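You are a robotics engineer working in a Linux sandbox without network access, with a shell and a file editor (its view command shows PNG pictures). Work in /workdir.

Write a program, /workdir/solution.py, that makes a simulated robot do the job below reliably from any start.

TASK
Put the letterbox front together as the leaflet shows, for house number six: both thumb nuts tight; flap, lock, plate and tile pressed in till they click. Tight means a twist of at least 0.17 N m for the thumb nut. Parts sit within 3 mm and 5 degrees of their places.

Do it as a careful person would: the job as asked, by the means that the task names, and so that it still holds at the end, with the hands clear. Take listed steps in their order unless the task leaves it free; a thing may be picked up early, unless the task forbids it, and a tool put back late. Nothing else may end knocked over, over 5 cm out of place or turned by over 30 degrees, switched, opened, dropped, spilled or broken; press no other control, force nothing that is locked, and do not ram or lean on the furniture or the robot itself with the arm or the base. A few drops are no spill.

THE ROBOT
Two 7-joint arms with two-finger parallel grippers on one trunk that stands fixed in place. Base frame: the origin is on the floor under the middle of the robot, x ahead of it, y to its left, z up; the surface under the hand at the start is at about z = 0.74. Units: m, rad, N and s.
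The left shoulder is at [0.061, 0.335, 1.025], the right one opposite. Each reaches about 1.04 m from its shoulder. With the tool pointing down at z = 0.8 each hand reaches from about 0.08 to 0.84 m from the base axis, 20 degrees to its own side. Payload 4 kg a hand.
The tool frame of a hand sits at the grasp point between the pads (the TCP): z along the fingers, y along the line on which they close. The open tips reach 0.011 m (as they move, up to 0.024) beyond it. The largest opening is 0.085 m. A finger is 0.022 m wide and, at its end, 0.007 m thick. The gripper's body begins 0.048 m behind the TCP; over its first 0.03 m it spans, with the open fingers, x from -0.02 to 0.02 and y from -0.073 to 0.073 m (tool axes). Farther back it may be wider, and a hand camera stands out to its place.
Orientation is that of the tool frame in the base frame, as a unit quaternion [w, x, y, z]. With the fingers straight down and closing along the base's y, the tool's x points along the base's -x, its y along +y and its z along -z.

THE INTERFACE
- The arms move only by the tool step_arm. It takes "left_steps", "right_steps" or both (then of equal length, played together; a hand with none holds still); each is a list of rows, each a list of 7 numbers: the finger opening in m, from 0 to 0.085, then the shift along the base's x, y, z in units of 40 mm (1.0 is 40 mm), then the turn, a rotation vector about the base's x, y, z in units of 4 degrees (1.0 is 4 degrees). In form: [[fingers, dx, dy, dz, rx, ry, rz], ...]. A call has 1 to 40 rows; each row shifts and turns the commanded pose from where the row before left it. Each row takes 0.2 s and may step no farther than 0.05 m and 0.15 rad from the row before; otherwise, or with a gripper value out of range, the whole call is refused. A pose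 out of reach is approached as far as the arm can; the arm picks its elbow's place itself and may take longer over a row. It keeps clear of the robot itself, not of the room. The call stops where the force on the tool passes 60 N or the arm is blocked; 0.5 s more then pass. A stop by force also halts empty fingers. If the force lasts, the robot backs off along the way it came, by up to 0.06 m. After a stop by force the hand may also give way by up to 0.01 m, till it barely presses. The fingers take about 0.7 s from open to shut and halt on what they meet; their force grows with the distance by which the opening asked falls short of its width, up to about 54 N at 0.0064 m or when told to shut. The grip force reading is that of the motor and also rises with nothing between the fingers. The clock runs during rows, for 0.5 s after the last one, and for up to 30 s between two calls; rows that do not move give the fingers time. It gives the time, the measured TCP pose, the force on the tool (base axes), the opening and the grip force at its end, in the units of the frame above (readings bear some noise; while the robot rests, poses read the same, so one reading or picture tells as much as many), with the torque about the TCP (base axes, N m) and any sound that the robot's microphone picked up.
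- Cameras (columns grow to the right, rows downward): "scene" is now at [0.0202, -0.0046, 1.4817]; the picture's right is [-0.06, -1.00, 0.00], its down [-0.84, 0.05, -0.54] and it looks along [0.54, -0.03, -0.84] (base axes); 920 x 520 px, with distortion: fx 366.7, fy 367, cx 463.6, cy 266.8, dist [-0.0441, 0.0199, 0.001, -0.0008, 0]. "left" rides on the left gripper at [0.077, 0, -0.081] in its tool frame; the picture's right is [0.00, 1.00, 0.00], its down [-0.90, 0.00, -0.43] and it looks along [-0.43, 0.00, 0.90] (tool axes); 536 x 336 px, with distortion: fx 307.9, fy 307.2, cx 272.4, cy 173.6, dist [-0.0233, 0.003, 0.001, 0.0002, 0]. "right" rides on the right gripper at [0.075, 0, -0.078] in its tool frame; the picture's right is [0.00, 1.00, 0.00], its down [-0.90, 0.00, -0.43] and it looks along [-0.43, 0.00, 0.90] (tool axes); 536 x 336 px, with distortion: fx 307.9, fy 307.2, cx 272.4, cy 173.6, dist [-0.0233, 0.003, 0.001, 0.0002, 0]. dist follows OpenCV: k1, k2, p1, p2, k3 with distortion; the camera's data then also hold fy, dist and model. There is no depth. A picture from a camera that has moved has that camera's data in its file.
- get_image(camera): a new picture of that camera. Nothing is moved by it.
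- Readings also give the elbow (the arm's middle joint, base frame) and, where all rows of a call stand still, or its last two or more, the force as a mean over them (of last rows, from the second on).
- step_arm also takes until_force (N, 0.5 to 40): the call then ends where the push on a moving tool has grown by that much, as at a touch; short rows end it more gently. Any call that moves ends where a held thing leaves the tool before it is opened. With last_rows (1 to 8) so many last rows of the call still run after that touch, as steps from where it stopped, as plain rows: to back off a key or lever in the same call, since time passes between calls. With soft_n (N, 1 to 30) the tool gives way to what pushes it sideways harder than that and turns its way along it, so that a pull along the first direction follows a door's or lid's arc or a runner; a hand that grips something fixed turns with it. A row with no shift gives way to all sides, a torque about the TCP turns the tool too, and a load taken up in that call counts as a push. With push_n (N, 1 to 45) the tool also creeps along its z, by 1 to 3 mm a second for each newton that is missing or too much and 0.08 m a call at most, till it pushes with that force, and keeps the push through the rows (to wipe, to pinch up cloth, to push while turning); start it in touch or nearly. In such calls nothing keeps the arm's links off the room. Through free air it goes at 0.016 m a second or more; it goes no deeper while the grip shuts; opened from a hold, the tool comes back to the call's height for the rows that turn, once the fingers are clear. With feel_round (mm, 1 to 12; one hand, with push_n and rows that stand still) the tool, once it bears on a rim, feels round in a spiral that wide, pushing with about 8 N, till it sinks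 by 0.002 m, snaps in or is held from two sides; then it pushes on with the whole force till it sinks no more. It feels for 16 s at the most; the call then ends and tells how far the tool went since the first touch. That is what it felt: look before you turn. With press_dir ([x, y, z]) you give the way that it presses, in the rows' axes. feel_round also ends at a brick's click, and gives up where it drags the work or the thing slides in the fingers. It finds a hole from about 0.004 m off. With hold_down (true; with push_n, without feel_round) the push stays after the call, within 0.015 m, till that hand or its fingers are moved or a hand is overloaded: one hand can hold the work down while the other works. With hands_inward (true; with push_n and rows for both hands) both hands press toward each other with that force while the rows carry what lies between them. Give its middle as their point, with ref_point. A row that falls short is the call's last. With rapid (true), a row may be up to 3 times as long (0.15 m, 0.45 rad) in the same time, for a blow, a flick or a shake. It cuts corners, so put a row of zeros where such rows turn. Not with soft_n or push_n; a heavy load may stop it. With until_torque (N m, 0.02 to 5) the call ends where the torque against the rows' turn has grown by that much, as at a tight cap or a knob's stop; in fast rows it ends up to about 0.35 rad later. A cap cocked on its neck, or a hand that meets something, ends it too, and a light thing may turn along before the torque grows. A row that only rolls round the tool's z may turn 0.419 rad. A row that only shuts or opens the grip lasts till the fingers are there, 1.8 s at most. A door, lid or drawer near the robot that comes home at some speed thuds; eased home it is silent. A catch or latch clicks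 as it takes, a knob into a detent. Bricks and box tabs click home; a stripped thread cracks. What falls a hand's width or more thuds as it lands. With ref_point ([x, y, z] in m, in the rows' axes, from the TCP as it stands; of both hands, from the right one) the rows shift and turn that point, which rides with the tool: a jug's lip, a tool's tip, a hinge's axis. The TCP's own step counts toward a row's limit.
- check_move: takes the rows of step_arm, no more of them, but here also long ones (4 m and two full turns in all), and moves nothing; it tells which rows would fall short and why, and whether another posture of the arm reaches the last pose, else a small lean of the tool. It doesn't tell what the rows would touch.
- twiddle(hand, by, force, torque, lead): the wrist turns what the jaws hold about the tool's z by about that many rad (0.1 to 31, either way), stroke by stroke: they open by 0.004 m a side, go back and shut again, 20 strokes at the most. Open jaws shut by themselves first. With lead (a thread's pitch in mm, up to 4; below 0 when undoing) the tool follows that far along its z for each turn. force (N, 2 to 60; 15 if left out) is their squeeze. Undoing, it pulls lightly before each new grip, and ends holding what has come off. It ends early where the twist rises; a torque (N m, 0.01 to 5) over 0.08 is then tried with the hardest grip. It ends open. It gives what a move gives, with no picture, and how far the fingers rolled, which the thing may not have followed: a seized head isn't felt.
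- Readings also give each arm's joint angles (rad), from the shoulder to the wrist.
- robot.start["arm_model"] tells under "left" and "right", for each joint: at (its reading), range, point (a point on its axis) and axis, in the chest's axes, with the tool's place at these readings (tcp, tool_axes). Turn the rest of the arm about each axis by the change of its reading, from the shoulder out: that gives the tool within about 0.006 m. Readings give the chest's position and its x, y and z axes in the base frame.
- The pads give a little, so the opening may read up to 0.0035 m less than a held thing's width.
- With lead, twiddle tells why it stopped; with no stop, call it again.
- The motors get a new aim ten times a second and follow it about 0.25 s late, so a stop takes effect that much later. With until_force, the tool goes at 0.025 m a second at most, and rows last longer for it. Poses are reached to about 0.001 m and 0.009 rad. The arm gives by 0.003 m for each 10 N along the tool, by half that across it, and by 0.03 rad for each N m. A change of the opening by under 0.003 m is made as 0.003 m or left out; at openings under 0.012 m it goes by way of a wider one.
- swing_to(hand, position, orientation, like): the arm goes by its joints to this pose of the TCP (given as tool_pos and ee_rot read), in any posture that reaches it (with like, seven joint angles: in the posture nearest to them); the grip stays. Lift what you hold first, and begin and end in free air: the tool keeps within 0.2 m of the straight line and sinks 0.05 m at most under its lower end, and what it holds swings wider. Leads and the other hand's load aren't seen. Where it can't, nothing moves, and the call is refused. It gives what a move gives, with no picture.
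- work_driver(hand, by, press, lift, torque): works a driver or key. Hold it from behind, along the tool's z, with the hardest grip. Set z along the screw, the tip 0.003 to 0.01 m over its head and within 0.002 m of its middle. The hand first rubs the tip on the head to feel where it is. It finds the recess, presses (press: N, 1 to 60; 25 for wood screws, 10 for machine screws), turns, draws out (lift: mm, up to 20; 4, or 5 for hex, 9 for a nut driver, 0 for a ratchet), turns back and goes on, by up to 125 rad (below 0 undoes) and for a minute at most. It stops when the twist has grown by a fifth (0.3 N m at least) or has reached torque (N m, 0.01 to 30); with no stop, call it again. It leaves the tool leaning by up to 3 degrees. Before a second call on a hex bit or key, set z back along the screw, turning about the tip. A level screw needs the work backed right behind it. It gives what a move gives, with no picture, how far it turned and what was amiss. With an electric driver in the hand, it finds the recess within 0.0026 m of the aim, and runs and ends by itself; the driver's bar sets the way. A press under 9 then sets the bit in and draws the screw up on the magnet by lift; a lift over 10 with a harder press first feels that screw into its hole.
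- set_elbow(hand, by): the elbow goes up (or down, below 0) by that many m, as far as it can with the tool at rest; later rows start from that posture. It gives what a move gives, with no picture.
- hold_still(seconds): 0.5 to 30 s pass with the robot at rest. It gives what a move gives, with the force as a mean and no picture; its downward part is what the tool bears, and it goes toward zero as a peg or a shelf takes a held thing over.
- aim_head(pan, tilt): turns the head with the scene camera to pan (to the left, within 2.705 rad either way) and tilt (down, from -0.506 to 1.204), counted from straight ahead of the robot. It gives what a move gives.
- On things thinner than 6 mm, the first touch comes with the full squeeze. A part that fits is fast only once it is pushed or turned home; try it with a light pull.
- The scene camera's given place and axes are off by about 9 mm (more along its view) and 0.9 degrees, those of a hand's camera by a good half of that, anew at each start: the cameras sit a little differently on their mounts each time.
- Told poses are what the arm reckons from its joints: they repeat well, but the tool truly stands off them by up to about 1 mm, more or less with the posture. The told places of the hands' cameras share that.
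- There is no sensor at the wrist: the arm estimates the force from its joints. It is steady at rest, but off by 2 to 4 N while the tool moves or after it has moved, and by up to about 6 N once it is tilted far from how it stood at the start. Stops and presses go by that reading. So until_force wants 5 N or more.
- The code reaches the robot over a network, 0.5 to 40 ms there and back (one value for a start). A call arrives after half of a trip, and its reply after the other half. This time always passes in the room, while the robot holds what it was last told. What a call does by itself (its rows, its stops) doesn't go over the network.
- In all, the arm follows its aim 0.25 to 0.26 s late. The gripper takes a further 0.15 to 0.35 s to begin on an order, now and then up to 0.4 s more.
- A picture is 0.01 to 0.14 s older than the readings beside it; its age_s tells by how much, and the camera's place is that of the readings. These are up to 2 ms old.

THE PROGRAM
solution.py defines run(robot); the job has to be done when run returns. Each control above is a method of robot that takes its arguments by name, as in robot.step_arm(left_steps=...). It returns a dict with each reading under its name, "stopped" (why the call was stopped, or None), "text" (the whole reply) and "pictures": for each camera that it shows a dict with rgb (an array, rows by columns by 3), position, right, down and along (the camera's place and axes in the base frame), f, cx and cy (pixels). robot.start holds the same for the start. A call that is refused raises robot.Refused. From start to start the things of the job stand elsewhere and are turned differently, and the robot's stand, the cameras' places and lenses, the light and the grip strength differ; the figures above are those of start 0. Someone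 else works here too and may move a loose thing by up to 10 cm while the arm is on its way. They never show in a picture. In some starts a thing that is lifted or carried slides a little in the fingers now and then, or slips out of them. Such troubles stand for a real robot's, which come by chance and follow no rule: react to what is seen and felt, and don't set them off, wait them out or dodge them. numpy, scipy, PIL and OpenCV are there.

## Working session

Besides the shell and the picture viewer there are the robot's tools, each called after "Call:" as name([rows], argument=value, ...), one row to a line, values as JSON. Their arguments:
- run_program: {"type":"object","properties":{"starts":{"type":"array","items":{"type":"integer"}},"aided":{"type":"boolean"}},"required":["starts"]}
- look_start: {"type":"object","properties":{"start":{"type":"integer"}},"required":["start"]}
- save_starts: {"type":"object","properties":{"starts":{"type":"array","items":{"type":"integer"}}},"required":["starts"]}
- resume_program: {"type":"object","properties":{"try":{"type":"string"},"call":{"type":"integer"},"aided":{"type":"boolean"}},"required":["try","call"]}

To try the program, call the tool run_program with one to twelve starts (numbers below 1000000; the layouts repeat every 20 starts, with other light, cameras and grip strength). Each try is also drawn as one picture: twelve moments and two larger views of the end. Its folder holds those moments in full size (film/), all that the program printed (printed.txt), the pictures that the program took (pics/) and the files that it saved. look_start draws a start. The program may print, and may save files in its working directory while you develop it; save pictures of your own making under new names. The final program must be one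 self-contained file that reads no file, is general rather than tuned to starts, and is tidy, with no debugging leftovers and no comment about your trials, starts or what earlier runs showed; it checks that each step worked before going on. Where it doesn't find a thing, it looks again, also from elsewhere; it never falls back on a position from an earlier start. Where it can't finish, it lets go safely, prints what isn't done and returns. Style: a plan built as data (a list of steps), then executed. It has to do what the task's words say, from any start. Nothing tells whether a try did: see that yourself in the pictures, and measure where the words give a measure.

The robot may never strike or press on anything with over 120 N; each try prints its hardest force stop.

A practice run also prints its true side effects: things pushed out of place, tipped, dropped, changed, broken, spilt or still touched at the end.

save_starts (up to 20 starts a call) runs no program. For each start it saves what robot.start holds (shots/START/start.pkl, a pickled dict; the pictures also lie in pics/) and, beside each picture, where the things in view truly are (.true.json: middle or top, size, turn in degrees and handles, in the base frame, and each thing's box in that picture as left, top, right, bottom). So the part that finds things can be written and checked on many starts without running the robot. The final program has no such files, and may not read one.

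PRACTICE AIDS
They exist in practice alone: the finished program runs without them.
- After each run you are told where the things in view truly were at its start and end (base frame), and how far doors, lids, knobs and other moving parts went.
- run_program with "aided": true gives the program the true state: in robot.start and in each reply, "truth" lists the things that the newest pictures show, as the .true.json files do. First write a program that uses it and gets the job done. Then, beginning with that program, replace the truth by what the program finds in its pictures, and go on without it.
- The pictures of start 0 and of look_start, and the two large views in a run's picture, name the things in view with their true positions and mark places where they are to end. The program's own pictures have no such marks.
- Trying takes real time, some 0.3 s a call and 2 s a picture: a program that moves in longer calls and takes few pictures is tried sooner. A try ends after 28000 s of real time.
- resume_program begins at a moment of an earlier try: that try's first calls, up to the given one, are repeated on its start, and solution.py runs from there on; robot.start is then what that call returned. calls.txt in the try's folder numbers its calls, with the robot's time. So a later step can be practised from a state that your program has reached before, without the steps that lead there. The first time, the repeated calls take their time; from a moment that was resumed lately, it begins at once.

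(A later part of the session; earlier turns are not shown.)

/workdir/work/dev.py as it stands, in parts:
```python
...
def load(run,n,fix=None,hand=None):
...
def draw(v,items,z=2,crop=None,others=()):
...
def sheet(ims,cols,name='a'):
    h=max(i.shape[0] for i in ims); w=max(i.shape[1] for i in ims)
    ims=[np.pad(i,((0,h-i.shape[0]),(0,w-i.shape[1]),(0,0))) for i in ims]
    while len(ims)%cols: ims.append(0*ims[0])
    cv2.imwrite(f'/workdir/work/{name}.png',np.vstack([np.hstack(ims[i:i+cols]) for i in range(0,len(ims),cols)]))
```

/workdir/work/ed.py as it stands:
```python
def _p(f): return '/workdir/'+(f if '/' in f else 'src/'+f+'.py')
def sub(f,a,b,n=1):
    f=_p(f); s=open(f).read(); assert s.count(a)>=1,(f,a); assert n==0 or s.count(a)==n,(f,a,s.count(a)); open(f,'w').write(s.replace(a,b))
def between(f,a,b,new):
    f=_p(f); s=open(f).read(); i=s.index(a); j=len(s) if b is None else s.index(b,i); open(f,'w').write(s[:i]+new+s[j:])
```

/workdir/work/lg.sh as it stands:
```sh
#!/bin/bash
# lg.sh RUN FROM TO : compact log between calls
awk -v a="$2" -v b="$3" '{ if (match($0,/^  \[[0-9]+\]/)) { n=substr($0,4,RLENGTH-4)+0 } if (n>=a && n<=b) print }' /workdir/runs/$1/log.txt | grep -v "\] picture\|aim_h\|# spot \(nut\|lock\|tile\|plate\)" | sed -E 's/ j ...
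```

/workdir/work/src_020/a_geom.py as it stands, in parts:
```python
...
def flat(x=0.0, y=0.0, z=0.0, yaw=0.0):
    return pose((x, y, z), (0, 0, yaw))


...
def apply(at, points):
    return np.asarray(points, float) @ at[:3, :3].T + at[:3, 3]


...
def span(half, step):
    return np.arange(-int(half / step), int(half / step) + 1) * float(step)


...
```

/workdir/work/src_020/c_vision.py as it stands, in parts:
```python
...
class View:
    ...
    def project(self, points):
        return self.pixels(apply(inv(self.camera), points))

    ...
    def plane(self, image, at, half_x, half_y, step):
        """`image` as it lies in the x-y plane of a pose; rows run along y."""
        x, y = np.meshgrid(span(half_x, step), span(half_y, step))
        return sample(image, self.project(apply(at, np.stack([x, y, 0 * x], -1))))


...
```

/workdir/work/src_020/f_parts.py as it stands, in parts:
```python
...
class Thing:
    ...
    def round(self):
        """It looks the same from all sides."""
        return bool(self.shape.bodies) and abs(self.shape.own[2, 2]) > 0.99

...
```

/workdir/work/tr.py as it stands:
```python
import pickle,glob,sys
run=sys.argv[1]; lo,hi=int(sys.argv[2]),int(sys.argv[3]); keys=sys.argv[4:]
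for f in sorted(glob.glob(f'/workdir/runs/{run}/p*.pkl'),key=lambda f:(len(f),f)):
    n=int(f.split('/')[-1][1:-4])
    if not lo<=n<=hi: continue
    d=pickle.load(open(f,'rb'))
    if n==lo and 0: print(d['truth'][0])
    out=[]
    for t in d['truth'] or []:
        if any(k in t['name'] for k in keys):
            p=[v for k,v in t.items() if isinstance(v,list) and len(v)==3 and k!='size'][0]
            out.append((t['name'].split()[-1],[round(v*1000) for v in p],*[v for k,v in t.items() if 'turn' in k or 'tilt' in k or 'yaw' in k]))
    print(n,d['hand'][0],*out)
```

```bash
cd /workdir && work/lg.sh 021_start43 424 442 200 | grep -v chose; python3 work/tr.py 021_start43 424 460 lock; work/lg.sh 021_start41 138 148 200 | grep -v chose;  python3 work/tr.py 021_start41 124 153 hatch face nut
```

```text
# base panel [539.0 62.6 775.1 -0.0 -0.0 179.5] 0.79
# keyway -1.90 0.53
[426] 1166.4 r  [535.8 70.9 845.1 -0.3 0.3 -90.8] F [-1.1, 0.2, -0.6] w 0.0 
[427] 1167.3 r  [535.5 70.2 841.8 -0.2 -0.1 -90.4] F [-1.3, -0.5, -1.1] w 0.0 
[428] 1168.2 r  [535.9 69.9 842.2 -0.3 -0.0 -90.5] F [-1.2, -0.3, -0.6] w 0.0 
[429] 1169.1 r  [536.4 71.4 840.7 0.2 0.0 -90.5] F [-1.9, -1.4, -0.3] w 0.0 
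[430] 1170.9 r UF [536.1 71.6 831.7 0.3 0.2 -90.4] F [-1.0, 0.1, -0.3] w 0.0 ["stopped in row 6 (right hand): touch
[431] 1171.8 r  [536.7 71.4 831.6 0.4 0.2 -90.5] F [-1.7, -1.4, 3.1] w 0.0 
[432] 1172.7 r  [537.3 71.2 831.3 0.6 0.4 -90.5] F [-2.3, -1.6, 6.9] w 0.0 
[433] 1173.6 r  [536.8 71.5 827.0 0.1 0.1 -90.4] F [-0.9, 0.1, 5.1] w 0.0 
[434] 1174.5 r  [536.8 71.5 826.6 0.2 0.1 -90.5] F [-1.2, -0.1, 7.4] w 0.0 
[435] 1175.4 r  [537.4 71.6 826.2 0.2 0.1 -90.5] F [-1.7, -1.2, 10.3] w 0.0 
[436] 1176.3 r  [537.4 71.6 825.8 0.2 0.1 -90.5] F [-2.7, -2.3, 13.5] w 0.0 
[437] 1177.2 r  [537.9 71.5 825.4 0.2 0.1 -90.5] F [-3.5, -3.5, 16.5] w 0.0 
[438] 1178.1 r  [538.4 71.5 824.9 0.4 0.1 -90.5] F [-3.5, -3.8, 18.3] w 0.0 
[439] 1179.0 r  [538.3 71.6 824.2 0.5 0.2 -90.7] F [-4.3, -4.7, 21.5] w 0.0 
[440] 1179.9 r  [538.3 71.7 824.2 0.5 0.2 -90.7] F [-5.1, -5.7, 24.6] w 0.0 
# pushed -0.30 [-5.1 -5.7 24.6] -7.50 0
[441] 1180.8 r  [536.1 70.6 824.4 0.0 -0.2 -90.5] F [-1.1, -0.1, -0.7] w 0.0 
[442] 1182.2 r  [536.5 70.4 864.6 0.0 -0.2 -90.5] F [-1.7, -2.2, -1.6] w 0.0 
# FAILED lock the lock did not click 
424 r ('barrel', [537, 70, 795], 178.0, 3)
[138] 269.1 r  [513.8 -266.7 766.5 -0.1 0.1 150.3] F [1.2, 0.2, 0.4] w 38.5 
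[139] 270.0 r  [513.5 -266.7 766.2 -0.1 0.1 150.3] F [1.3, 0.2, 0.3] w 38.5 
[140] 271.3 r  [513.7 -266.7 765.7 -0.0 0.1 149.8] F [1.6, -0.1, 0.6] w 24.9 
# gripped nut [513.9 -267.4 740.0 -0.0 0.0 0.0] 0.61 offset [0.1 -0.7 -0.1 0.2 0.1 0.3]
[142] 272.5 r  [514.1 -267.0 795.9 -0.1 0.1 149.7] F [0.5, 0.6, -1.5] w 24.9 
[143] 275.3 r  [497.8 -128.4 850.5 0.2 0.4 160.0] F [1.0, -0.3, -1.8] w 24.9 
# base panel [527.9 -47.5 775.2 0.0 0.0 69.4] 0.70
[145] 277.4 r  [497.2 -127.5 826.9 0.0 -0.2 159.4] F [1.2, 0.2, 0.3] w 37.6 
# HOOK drop left nut 1 6 [497.4 -128.1 801.1 0.1 0.3 9.5]
# FAILED left nut the right hand did not get there: the held thing left the tool (hook) 
[146] 278.8 r  [497.2 -127.6 827.1 0.0 -0.2 159.4] F [0.9, -0.1, 0.8] w 24.9 
[147] 280.3 r  [501.5 -162.3 840.3 -0.0 0.1 157.0] F [1.3, 0.5, -1.0] w 0.0 ['stopped in row 4 (right hand): the held thing left the tool; the commanded pose is now the measured one']
[148] 281.4 r  [501.5 -162.1 840.4 -0.0 0.1 157.0] F [1.2, 0.6, -1.0] w 9.9 
124 l ('hatch', [516, -43, 779], 70.0, 0) ('panel', [528, -48, 780], 70.0, 0) ('nut', [409, -225, 750], -65.0, 0) ('nut', [514, -267, 750], -126.0, 0)
128 s ('hatch', [516, -43, 779], 70.0, 0) ('panel', [528, -48, 780], 70.0, 0) ('nut', [409, -225, 750], -65.0, 0) ('nut', [514, -267, 750], -126.0, 0)
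131 r ('hatch', [516, -43, 779], 70.0, 0) ('panel', [528, -48, 780], 70.0, 0) ('nut', [409, -225, 750], -65.0, 0) ('nut', [514, -267, 750], -126.0, 0)
134 r ('hatch', [516, -43, 779], 70.0, 0) ('panel', [528, -48, 780], 70.0, 0) ('nut', [409, -225, 750], -65.0, 0) ('nut', [514, -267, 750], -126.0, 0)
141 r ('hatch', [516, -43, 779], 70.0, 0) ('panel', [528, -48, 780], 70.0, 0) ('nut', [409, -225, 750], -65.0, 0) ('nut', [514, -267, 750], -126.0, 0)
144 r ('hatch', [516, -43, 779], 70.0, 0) ('panel', [528, -48, 780], 70.0, 0) ('nut', [409, -225, 750], -65.0, 0) ('nut', [498, -129, 835], -116.0, 0)
153 s ('hatch', [516, -44, 782], 69.0, 2) ('panel', [528, -49, 783], 69.0, 2) ('nut', [409, -225, 750], -65.0, 0) ('nut', [515, -69, 797], -110.0, 90)
```

```bash
cd /workdir && cat > work/nutset.py <<'E'
exec(open('/workdir/work/dev.py').read())
S=[];seen=set()
for d in sorted(glob.glob('/workdir/runs/02*_*')):
    for f in sorted(glob.glob(d+'/p*.pkl'),key=lambda f:(len(f),f)):
        dd=pickle.load(open(f,'rb'))
        if dd['hand']=='scene' or dd['state']['load'] or dd['fix'] is None: continue
        v=None
        for t in dd['truth'] or []:
            if 'nut' in t['name']:
                v=v or load(os.path.basename(d),os.path.basename(f)[:-4])
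                p=np.array(t['centre'])*1000
                dist=norm(p-v.camera[:3,3]); key=(d,tuple(np.round(p/8)),t['tilt']//30,round(dist/40))
                u=v.project(p)
                if dist<290 and key not in seen and 40<u[0]<490 and 30<u[1]<250 and v.last[v.hand+'_width']>0.03:
                    seen.add(key); S.append(dict(run=os.path.basename(d),n=os.path.basename(f)[:-4],p=p,tilt=t['tilt'],yaw=t['yaw'],dist=dist))
pickle.dump(S,open('/workdir/work/nuts.pkl','wb'))
print(len(S),[sum(lo<=s['tilt']<=hi for s in S) for lo,hi in ((0,8),(9,70),(71,110),(111,170),(171,180))])
E
python3 work/nutset.py; sed -n '1,125p' src/c_vision.py
```

```text
222 [162, 0, 23, 0, 37]


# ---------------------------------------------------------------- pictures and fitting shapes to them

class View:
    """A picture with its camera. `fix` takes the camera's told pose to its true one."""

    def __init__(self, picture, fix=np.eye(4)):
        self.rgb = np.asarray(picture["rgb"], np.float32)
        self.tone = cv2.GaussianBlur(self.rgb * (110 / self.rgb.mean()), (0, 0), 0.6)
        self.told = np.eye(4)
        axes = np.array([picture["right"], picture["down"], picture["along"]]).T
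        self.told[:3, :3] = Rotation.from_matrix(axes).as_matrix()
        self.told[:3, 3] = np.array(picture["position"]) * 1000
        self.camera = self.told @ fix
        self.focus = np.array([picture["f"], picture.get("fy", picture["f"])])
        self.middle = np.array([picture["cx"], picture["cy"]])
        self.lens = np.array(picture.get("dist", np.zeros(5)), float)
        self.tool = None
        self.fingers = []

    @cached_property
    def hue(self):
        """This view without light and shade, in which shiny things show their outline."""
        out = copy.copy(self)
        logs = np.log(cv2.GaussianBlur(self.rgb / self.rgb.mean((0, 1)), (0, 0), 0.7) + 0.1)
        out.tone = (200 * (logs - logs.mean(2, keepdims=True))).astype(np.float32)
        out.__dict__.pop("slopes", None)
        return out

    @cached_property
    def slopes(self):
        """For each pixel the sums over the colours of the squared slopes: xx, 2 xy, yy."""
        x, y = (cv2.Sobel(cv2.GaussianBlur(self.tone, (0, 0), 0.8), cv2.CV_32F, *order) / 8 for order in ((1, 0), (0, 1)))
        return np.dstack([(x * x).sum(2), 2 * (x * y).sum(2), (y * y).sum(2)])

    def pixels(self, local):
        """Where points, given in the camera's frame, show."""
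        k1, k2, p1, p2, k3 = self.lens
        depth = np.maximum(local[..., 2], 1.0)
        x, y = np.clip(local[..., 0] / depth, -2, 2), np.clip(local[..., 1] / depth, -2, 2)
        square = x * x + y * y
        gain = 1 + square * (k1 + square * (k2 + square * k3))
        return np.stack([x * gain + 2 * p1 * x * y + p2 * (square + 2 * x * x),
                         y * gain + 2 * p2 * x * y + p1 * (square + 2 * y * y)], -1) * self.focus + self.middle

    def project(self, points):
        return self.pixels(apply(inv(self.camera), points))

    def inside(self, pixels, margin=4):
        rows, columns = self.rgb.shape[:2]
        return ((pixels >= margin) & (pixels < np.array([columns, rows]) - margin)).all(-1)

    def plane(self, image, at, half_x, half_y, step):
        """`image` as it lies in the x-y plane of a pose; rows run along y."""
        x, y = np.meshgrid(span(half_x, step), span(half_y, step))
        return sample(image, self.project(apply(at, np.stack([x, y, 0 * x], -1))))


def sample(image, pixels, mode=cv2.INTER_LINEAR):
    pixels = pixels.astype(np.float32)
    return cv2.remap(image, pixels[..., 0], pixels[..., 1], mode)


def hidden(eye, points, shape, shrink):
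    """Which points a shape hides from an eye, all in the shape's own frame."""
    way = points - eye
    way = np.where(np.abs(way) < 1e-9, 1e-9, way)
    out = np.zeros(len(points), bool)
    for low, high in shape.boxes:
        one, two = (np.array(low) + shrink - eye) / way, (np.array(high) - shrink - eye) / way
        out |= np.maximum(np.minimum(one, two).max(1), 0) < np.minimum(np.maximum(one, two).min(1), 1)
    for x, y, across, low, high in shape.posts:
        one, two = (low + shrink - eye[2]) / way[:, 2], (high - shrink - eye[2]) / way[:, 2]
        first, last = np.maximum(np.minimum(one, two), 0), np.minimum(np.maximum(one, two), 1)
        to_axis = np.array([x, y]) - eye[:2]
        nearest = np.clip(way[:, :2] @ to_axis / (way[:, :2] ** 2).sum(1), first, last)
        out |= (first < last) & (norm(way[:, :2] * nearest[:, None] - to_axis, axis=1) < across / 2 - shrink)
    return out


def in_picture(view, local, points):
    """The pixels of edge points and the edges' directions there; `local` is the shape's pose in the camera."""
    pixels = view.pixels(apply(local, points[:, :3]))
    return pixels, unit(view.pixels(apply(local, points[:, :3] + 0.2 * points[:, 3:])) - pixels)


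def silhouette(view, local, bodies):
    """Edge points round the joint outline of convex bodies."""
    clouds = [view.pixels(apply(local, body)).astype(np.float32) for body in bodies]
    orders = [cv2.convexHull(cloud, returnPoints=False)[:, 0] for cloud in clouds]
    out = []
    for body, cloud, order in zip(bodies, clouds, orders):
        loop = np.r_[order, order[0]]
        length = np.r_[0, np.cumsum(norm(np.diff(cloud[loop], axis=0), axis=1))]
        before, here, after = (
            np.stack([np.interp(np.linspace(0, length[-1], 48, endpoint=False) + offset, length[:-1], axis,
                                period=max(length[-1], 1e-6)) for axis in body[order].T], 1) for offset in (-1, 0, 1))
        rest = [other[hull] for other, hull in zip(clouds, orders) if other is not cloud]
        free = [all(cv2.pointPolygonTest(hull, tuple(pixel), True) < -1.5 for hull in rest)
                for pixel in view.pixels(apply(local, here))]
        out.append(np.hstack([here, unit(after - before)])[free])
    return np.vstack(out)


def outline(view, shape, at, others=()):
    """The edge points of a shape that a view shows clearly: not hidden, and not close beside another edge."""
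    at = at @ shape.own
    eye = apply(inv(at), view.camera[:3, 3])
    edges = list(shape.edges)
    if shape.bodies:
        edges.append(silhouette(view, inv(view.camera) @ at, shape.bodies))
    label = np.concatenate([np.full(len(edge), i) for i, edge in enumerate(edges + shape.faint)])
    points = np.vstack(edges + shape.faint)
    pixels, way = in_picture(view, inv(view.camera) @ at, points)
    seen = view.inside(pixels) & ~hidden(eye, points[:, :3], shape, 0.15)
    for other, other_at in list(others) + view.fingers:
        into = inv(other_at @ other.own) @ at
        seen &= ~hidden(apply(into, eye), apply(into, points[:, :3]), other, -1.0 if other.edges else 0.0)
    points, pixels, way, label = points[seen], pixels[seen], way[seen], label[seen]
    gap = pixels[None] - pixels[:, None]
    across = np.abs(gap[..., 0] * way[:, None, 1] - gap[..., 1] * way[:, None, 0])
    beside = ((across > 0.6) & (across < 3.0) & (norm(gap, axis=2) < 7) & (np.abs(way @ way.T) > 0.97)
              & (label[None] != label[:, None]))
    points = points[(label < len(edges)) & ~beside.any(1)]
```

```bash
cd /workdir && sed -n '125,168p' src/c_vision.py; cat > work/t29.py <<'E'
exec(open('/workdir/work/dev.py').read())
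S=pickle.load(open('/workdir/work/nuts.pkl','rb'))
from multiprocessing import Pool
def knurl(v,p,R=14):
    """best stripe score about p (top plane)"""
    best=(-9,)
    img=np.log(v.tone.mean(2)+15)
    for yaw in range(0,180,6):
        at=flat(p[0],p[1],p[2]+10,yaw)
        f=v.plane(img,at,R+24,R+10,0.5)
        g=cv2.blur(np.gradient(f,axis=0),(17,1))
        g=g-cv2.blur(g,(1,9))
        e=cv2.blur(np.sqrt(np.abs(g)),(1,27))**2
        s=e[:,28:-28]-np.maximum(e[:,:-56],e[:,56:])
        s=s[20:-20,20:-20]
        _,m,_,(c,r)=cv2.minMaxLoc(s)
        if m>best[0]: best=(m,yaw,at@flat(span(R,0.5)[c],span(R,.5)[r]))
    return best
def job(s):
    v=load(s['run'],s['n']); m,yaw,at=knurl(v,s['p'])
    return m*1000,yaw,at
with Pool(8) as p: R=p.map(job,S)
for name,lo,hi in (('up',0,8),('side',70,110),('down',170,180)):
    print(name,np.sort([r[0] for r,s in zip(R,S) if lo<=s['tilt']<=hi]).round(0)[::4 if name=='up' else 1])
ims=[]
for r,s in zip(R,S):
    if 70<s['tilt']<110:
        v=load(s['run'],s['n']); im=draw(v,[],z=3)
        for q in v.project(apply(r[2],[(x,0,0) for x in (-6,-3,0,3,6)])): cv2.circle(im,tuple(int(k) for k in (q+.5)*3),2,(0,0,255),-1)
        u=(v.project(s['p'])*3).astype(int); im=np.pad(im,((100,100),(100,100),(0,0)))[u[1]:u[1]+200,u[0]:u[0]+200].copy()
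        cv2.putText(im,f"{s['run'][-2:]}/{s['n'][1:]} {r[0]:.0f} {r[1]} y{s['yaw']%180:.0f} d{s['dist']:.0f}",(2,14),0,.42,(255,255,255),1); ims.append(im)
sheet(ims,8)
E
python3 work/t29.py
```

```text
    points = points[(label < len(edges)) & ~beside.any(1)]
    return np.hstack([apply(shape.own, points[:, :3]), points[:, 3:] @ shape.own[:3, :3].T])


def find_edges(view, local, points, reach):
    """For each edge point the picture's edge within `reach` pixels: its place, its normal, whether there is one."""
    pixels, way = in_picture(view, local, points)
    normal = np.c_[-way[:, 1], way[:, 0]]
    steps = span(reach + 1.5, 0.5)
    across = pixels[:, None] + steps[None, :, None] * normal[:, None]
    profile = sum(sample(view.tone, across + k * way[:, None], cv2.INTER_CUBIC) for k in (-2, -1, 0, 1, 2)) / 5
    slope = norm(profile[:, 2:] - profile[:, :-2], axis=2)
    before, here, after = slope[:, :-2], slope[:, 1:-1], slope[:, 2:]
    merit = here * ((here > before) & (here >= after)) * np.exp(-0.5 * (steps[2:-2] / reach) ** 2)
    best = np.arange(len(points)), merit.argmax(1)
    bend = np.minimum(before[best] - 2 * here[best] + after[best], -1e-6)
    offset = steps[2:-2][best[1]] + np.clip(0.25 * (before[best] - after[best]) / bend, -0.5, 0.5)
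    return pixels + offset[:, None] * normal, normal, merit[best] > 4


def adjust(sights, poses, spread, reaches, start=None):
    """Fits unknowns, each 0 +- its spread, so that edge points fall on the pictures' edges.

    `sights` lists (view, points); `poses(unknowns)` gives each sight's pose in its camera.
    Returns the unknowns and, for each sight, the share of its points that fit.
    """
    spread = np.asarray(spread, float)
    values = np.zeros(len(spread)) if start is None else np.array(start, float)

    def misses(trial):
        return np.concatenate([((view.pixels(apply(local, points[:, :3])) - place) * normal).sum(1)
                               for (view, points), local, (place, normal, _) in zip(sights, poses(trial), found)])

    for reach in reaches:
        found = [find_edges(view, local, points, reach) for (view, points), local in zip(sights, poses(values))]
        usable = np.concatenate([edge[2] for edge in found])
        miss = misses(values)
        slopes = np.stack([(misses(values + 0.01 * axis) - miss) / 0.01 for axis in np.eye(len(spread))], 1)
        step = np.zeros(len(spread))
        for _ in range(5):
            weight = usable / (1 + ((miss + slopes @ step) / (reach / 4)) ** 2) ** 2
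            step = -np.linalg.solve(slopes.T * weight @ slopes + np.diag(spread ** -2.0),
                                    slopes.T @ (weight * miss) + values / spread ** 2)
        values = values + step
up [12. 13. 14. 15. 15. 16. 16. 17. 17. 18. 19. 19. 20. 21. 21. 22. 22. 23. 24. 24. 25. 25. 27. 27. 28. 28. 29. 30. 31. 33. 34. 35. 37. 40. 42. 46. 50. 53. 57. 62. 83.]
side [14. 25. 27. 32. 33. 34. 35. 36. 37. 38. 39. 41. 42. 44. 47. 54. 55. 61. 63. 64. 65. 65. 66.]
down [21. 21. 22. 24. 24. 25. 27. 29. 30. 30. 31. 31. 32. 33. 33. 33. 33. 33. 35. 37. 38. 38. 39. 39. 39. 40. 40. 42. 43. 43. 44. 45. 48. 48. 50. 53. 57.]
```

View /workdir/work/a.png

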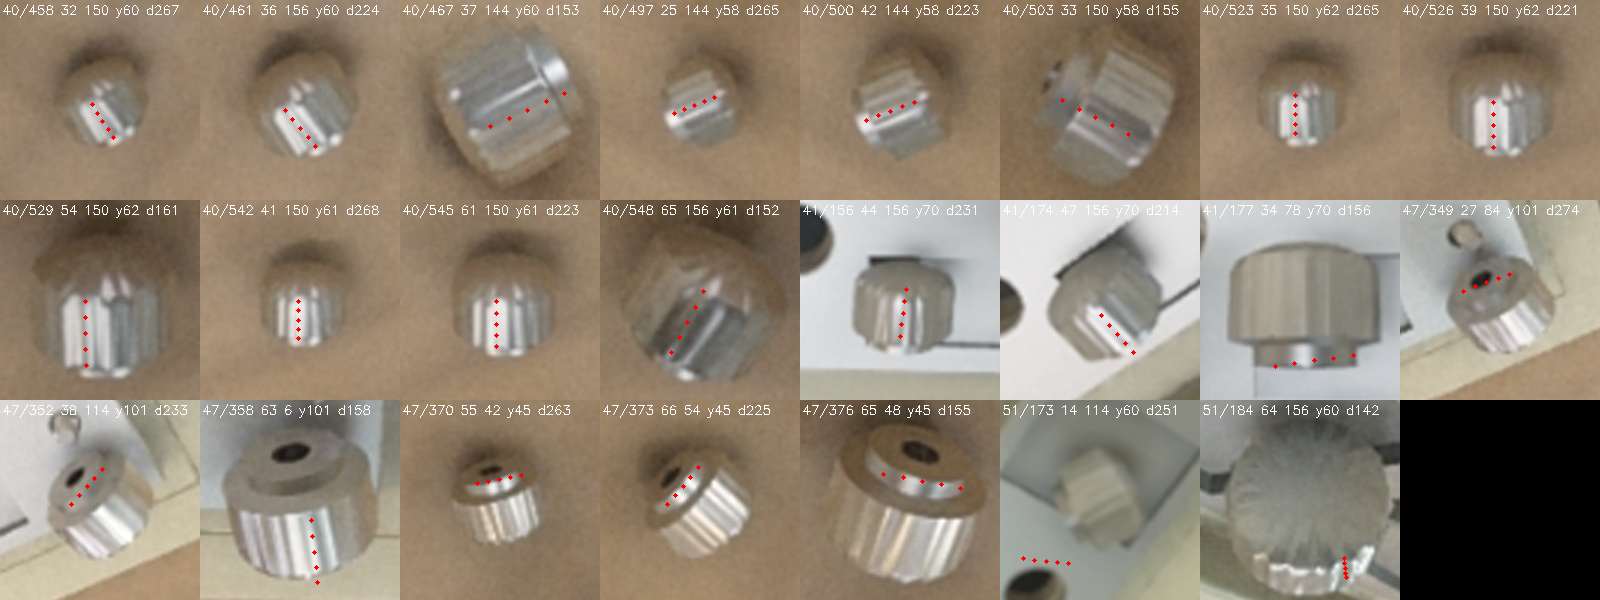

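```bash
cd /workdir && ls work work/src && wc -l work/src/* && cat work/mk.sh && cat work/ed.py && cat work/src/a_geom.py work/src/b_shapes.py
```

```text
work:
a.png
b.png
base.py
c.png
cal_frame.npy
cal_r.npy
cal_rframe.npy
d.png
data.py
dbg.py
dev.py
dims.py
e1.py
e2.py
e3.py
e4.py
e5.py
e6.py
ed.py
fix0_left.npy
fix0_right.npy
held.pkl
hook_cfg.py
hook_drop.py
lg.sh
m0.png
m1.png
m2.png
m3.png
m4.png
meas.py
meas2.py
meas3.py
meas4.py
mk.sh
nuts.pkl
nutset.py
pv.py
src_018
src_019
src_020
t1.py
t10.py
t11.py
t12.py
t13.py
t14.py
t15.py
t16.py
t17.py
t18.py
t19.py
t2.py
t20.py
t21.py
t22.py
t23.py
t24.py
t25.py
t26.py
t27.py
t28.py
t29.py
t3.py
t4.py
t5.py
t6.py
t7.py
t8.py
t9.py
tr.py
v0.py
x1.py
x2.py
x3.py
x_common.pyls: cannot access 'work/src': No such file or directory
```

```bash
cd /workdir && cat work/src/c_vision.py work/src/d_finder.py
```

```text
cat: work/src/c_vision.py: No such file or directory
cat: work/src/d_finder.py: No such file or directory
```

```bash
cd /workdir && ls . src && wc -l src/* && cat work/mk.sh && cat work/ed.py && cat src/a_geom.py src/b_shapes.py
```

```text
.:
__pycache__
pics
runs
shots
solution.py
src
start0
work

src:
a_geom.py
b_shapes.py
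c_vision.py
d_finder.py
e_arm.py
f_parts.py
g_bench.py
h_job.py
   80 src/a_geom.py
  115 src/b_shapes.py
  248 src/c_vision.py
  139 src/d_finder.py
  185 src/e_arm.py
  198 src/f_parts.py
  322 src/g_bench.py
  515 src/h_job.py
 1802 total
#!/bin/bash
cd /workdir; cat src/[a-x]_*.py work/dbg.py "$@" > solution.py; python3 -m py_compile solution.py
def _p(f): return '/workdir/'+(f if '/' in f else 'src/'+f+'.py')
def sub(f,a,b,n=1):
    f=_p(f); s=open(f).read(); assert s.count(a)>=1,(f,a); assert n==0 or s.count(a)==n,(f,a,s.count(a)); open(f,'w').write(s.replace(a,b))
def between(f,a,b,new):
    f=_p(f); s=open(f).read(); i=s.index(a); j=len(s) if b is None else s.index(b,i); open(f,'w').write(s[:i]+new+s[j:])
import copy
import itertools
from contextlib import suppress
from dataclasses import dataclass, field, replace
from functools import cached_property

import cv2
import numpy as np
from numpy.linalg import inv, norm
from scipy.optimize import linprog
from scipy.spatial import cKDTree
from scipy.spatial.transform import Rotation

TABLE = 740.0
HANDS = ("left", "right")


# ---------------------------------------------------------------- poses

def pose(shift=(0, 0, 0), turn=(0, 0, 0)):
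    """A 4 x 4 pose from a shift and a rotation vector."""
    out = np.eye(4)
    out[:3, :3] = cv2.Rodrigues(np.radians(np.asarray(turn, float)))[0]
    out[:3, 3] = shift
    return out


def flat(x=0.0, y=0.0, z=0.0, yaw=0.0):
    return pose((x, y, z), (0, 0, yaw))


def raised(at, height):
    return flat(z=height) @ at


def apply(at, points):
    return np.asarray(points, float) @ at[:3, :3].T + at[:3, 3]


def turn_of(at):
    return np.degrees(Rotation.from_matrix(at[:3, :3]).as_rotvec())


def yaw_of(at):
    """The heading of a pose, read from its y axis so that a lean about y leaves it alone."""
    return np.degrees(np.arctan2(-at[0, 1], at[1, 1]))


def tilt_of(at):
    return np.degrees(np.arccos(np.clip(at[2, 2], -1, 1)))


def apart(one, two):
    """The distance and the angle between two poses."""
    return norm(one[:3, 3] - two[:3, 3]), norm(turn_of(one @ inv(two)))


def wrap(angle, period=360.0):
    return (angle + period / 2) % period - period / 2


def unit(vectors):
    return vectors / np.maximum(norm(vectors, axis=-1, keepdims=True), 1e-9)


def span(half, step):
    return np.arange(-int(half / step), int(half / step) + 1) * float(step)


DOWN = pose(turn=(0, 180, 0))


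def lean_of(tool):
    """The rotation vector that takes a tool from pointing straight down to where it points."""
    return unit(np.cross((0, 0, -1), tool[:3, 2])) * tilt_of(tool @ DOWN)


def twist_of(tool):
    """The heading that a tool has once its lean is taken back."""
    return yaw_of(pose(turn=-lean_of(tool)) @ tool)


# ---------------------------------------------------------------- the shapes of the parts

def line(start, end, step=4.0):
    """Points along an edge, each with the edge's direction."""
    start, end = np.array(start, float), np.array(end, float)
    length = norm(end - start)
    along = np.linspace(1.5, length - 1.5, max(2, int(length / step)))
    way = (end - start) / length
    return np.hstack([start + along[:, None] * way, np.tile(way, (len(along), 1))])


def rect(x, y, length, width, z, step=4.0):
    corners = [(x + i * length / 2, y + j * width / 2, z) for i, j in ((-1, -1), (1, -1), (1, 1), (-1, 1))]
    return [line(corners[i - 1], corners[i], step) for i in range(4)]


def ring(x, y, across, z, count=24):
    angle = np.arange(count) * 2 * np.pi / count
    cos, sin, nil = np.cos(angle), np.sin(angle), np.zeros(count)
    return [np.c_[x + across / 2 * cos, y + across / 2 * sin, z + nil, -sin, cos, nil]]


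def box(x, y, length, width, low, high):
    return [(x - length / 2, y - width / 2, low), (x + length / 2, y + width / 2, high)]


def turned(*profile):
    """Points all over a convex body that is round about z; `profile` lists diameters with their heights."""
    return np.vstack([ring(0, 0, across, z, 48)[0][:, :3] for across, z in profile])


def block_edges(length, width, height, step):
    uprights = [line((i * length / 2, j * width / 2, 0), (i * length / 2, j * width / 2, height), step)
                for i in (-1, 1) for j in (-1, 1)]
    return rect(0, 0, length, width, height, step) + rect(0, 0, length, width, 0, step) + uprights


@dataclass(eq=False)
class Shape:
    """A thing in its own frame: x along it, y up the leaflet's picture, z = 0 at its underside."""
    edges: list = field(default_factory=list)
    bodies: list = field(default_factory=list)  # convex bodies that show only their outline
    boxes: list = field(default_factory=list)
    posts: list = field(default_factory=list)   # upright cylinders: x, y, diameter, low, high
    faint: list = field(default_factory=list)   # edges that only disturb their neighbours
    own: np.ndarray = field(default_factory=flat)   # how that frame stands on the ground, if the thing is not upright


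def cloud(shape, step=8.0):
    """Points all through a shape."""
    boxes = shape.boxes + [box(x, y, across, across, low, high) for x, y, across, low, high in shape.posts]
    grids = [np.stack(np.meshgrid(*(np.linspace(a, b, int((b - a) / step) + 2) for a, b in zip(low, high))), -1)
             for low, high in boxes]
    return apply(shape.own, np.vstack([grid.reshape(-1, 3) for grid in grids] + [body[::4] for body in shape.bodies]))


def turned_over(shape, turn):
    """A shape as it lies on the ground when it is turned so far from upright."""
    points = cloud(replace(shape, own=pose(turn=turn)))
    low, high = points.min(0), points.max(0)
    return replace(shape, own=pose(-np.r_[(low + high)[:2] / 2, low[2]], turn))


STUDS = [(-86, -12, 5, 8, 26), (86, -12, 5, 8, 26)]
SHAPES = {
    "frame": Shape(
        edges=rect(0, 0, 250, 182, 34) + rect(0, -22, 215.6, 103.6, 34) + rect(0, 58, 215.6, 31.6, 34),
        faint=rect(0, 0, 250, 182, 0) + rect(0, -22, 215.6, 103.6, 26) + rect(0, 58, 215.6, 31.6, 26)
        + rect(0, -22, 200, 88, 26) + rect(0, 58, 200, 16, 26),
        boxes=[box(0, -82.4, 250, 17.2, 0, 34), box(0, 36, 250, 12.4, 0, 34), box(0, 82.4, 250, 17.2, 0, 34),
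               box(-116.4, 0, 17.2, 182, 0, 34), box(116.4, 0, 17.2, 182, 0, 34)]),
    "flap": Shape(
        edges=rect(0, 0, 214, 30, 7, 3) + rect(0, 0, 68.5, 12, 21, 2),
        faint=rect(0, 0, 214, 30, 0) + rect(0, 0, 70, 12, 7),
        boxes=[box(0, 0, 214, 30, 0, 7), box(0, 0, 68.5, 12, 7, 21)]),
    "hatch": Shape(
        edges=rect(0, 0, 214.6, 102.4, 8.7, 3) + ring(3, -20, 17, 8.7),
        faint=rect(0, 0, 214, 102, 0) + rect(0, 42, 208, 12, 23),
        boxes=[box(0, 0, 214, 102, 0, 8.7), box(0, 42, 208, 12, 8, 23)],
        posts=STUDS),
    "panel": Shape(
        edges=rect(0, 0, 201.4, 55.4, 8) + ring(3, -8, 18.7, 8) + ring(-86, 0, 7.2, 8, 12) + ring(86, 0, 7.2, 8, 12)
        + rect(-41, 8, 50.8, 24.8, 8, 3) + rect(46, 0, 34.8, 44.8, 8, 3),
        faint=rect(0, 0, 202, 56, 0),
        boxes=[box(0, 0, 201.4, 55.4, 0, 8)]),
    "rest": Shape(boxes=[box(-66, 0, 12, 72, 0, 12), box(0, 0, 120, 12, 0, 12), box(66, 0, 12, 72, 0, 12)]),
    "nut": Shape(bodies=[turned((24.3, 17.5), (21, 18.7), (12, 20))], posts=[(0, 0, 24, 0, 17)]),
    "lock": Shape(bodies=[turned((22.5, 16.5), (22.5, 27.3), (21.5, 28.5), (19, 29)),
                          turned((11, 0), (14.5, 0.8), (16, 2.5), (16, 16.5))]),
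    "plate": Shape(edges=block_edges(50, 24, 15, 2), boxes=[box(0, 0, 50, 24, 0, 15)]),
    "tile": Shape(edges=block_edges(34, 44, 15, 2), boxes=[box(0, 0, 34, 44, 0, 15)]),
}
LIES = {kind: [shape] for kind, shape in SHAPES.items()}    # the ways in which a thing can lie, the usual one first
LIES["lock"] = [turned_over(SHAPES["lock"], (0, angle, 0)) for angle in (-77, 0, 180)]
LIES["nut"] += [turned_over(Shape(bodies=[turned((24.3, 0), (24.3, 17.5), (21, 18.7), (12, 20))]), (0, 90, 0)),
                turned_over(Shape(bodies=[turned((24.3, 0), (24.3, 0.5))], posts=[(0, 0, 24, 1, 20)]), (0, 180, 0))]
for block in ("plate", "tile"):
    LIES[block] += [turned_over(SHAPES[block], turn) for turn in ((90, 0, 0), (0, 90, 0), (0, 180, 0))]


def tip_reach(width):
    """How far the finger tips stand beyond the TCP at an opening."""
    return np.sqrt(57.15 ** 2 - (width / 2 - 4.9) ** 2) - 32.9


def finger_shape(width):
    tip, inner = tip_reach(width), width / 2
    boxes = []
    for side in (-1, 1):
        boxes += [box(0, side * (inner + 3.7), 24, 9, tip - 40, tip + 1),
                  box(0, side * (inner + 9), 20, 16, tip - 45, tip - 5),
                  box(0, side * (inner + 18), 40, 44, -70, tip - 34)]
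    return Shape(edges=[], boxes=boxes)
```

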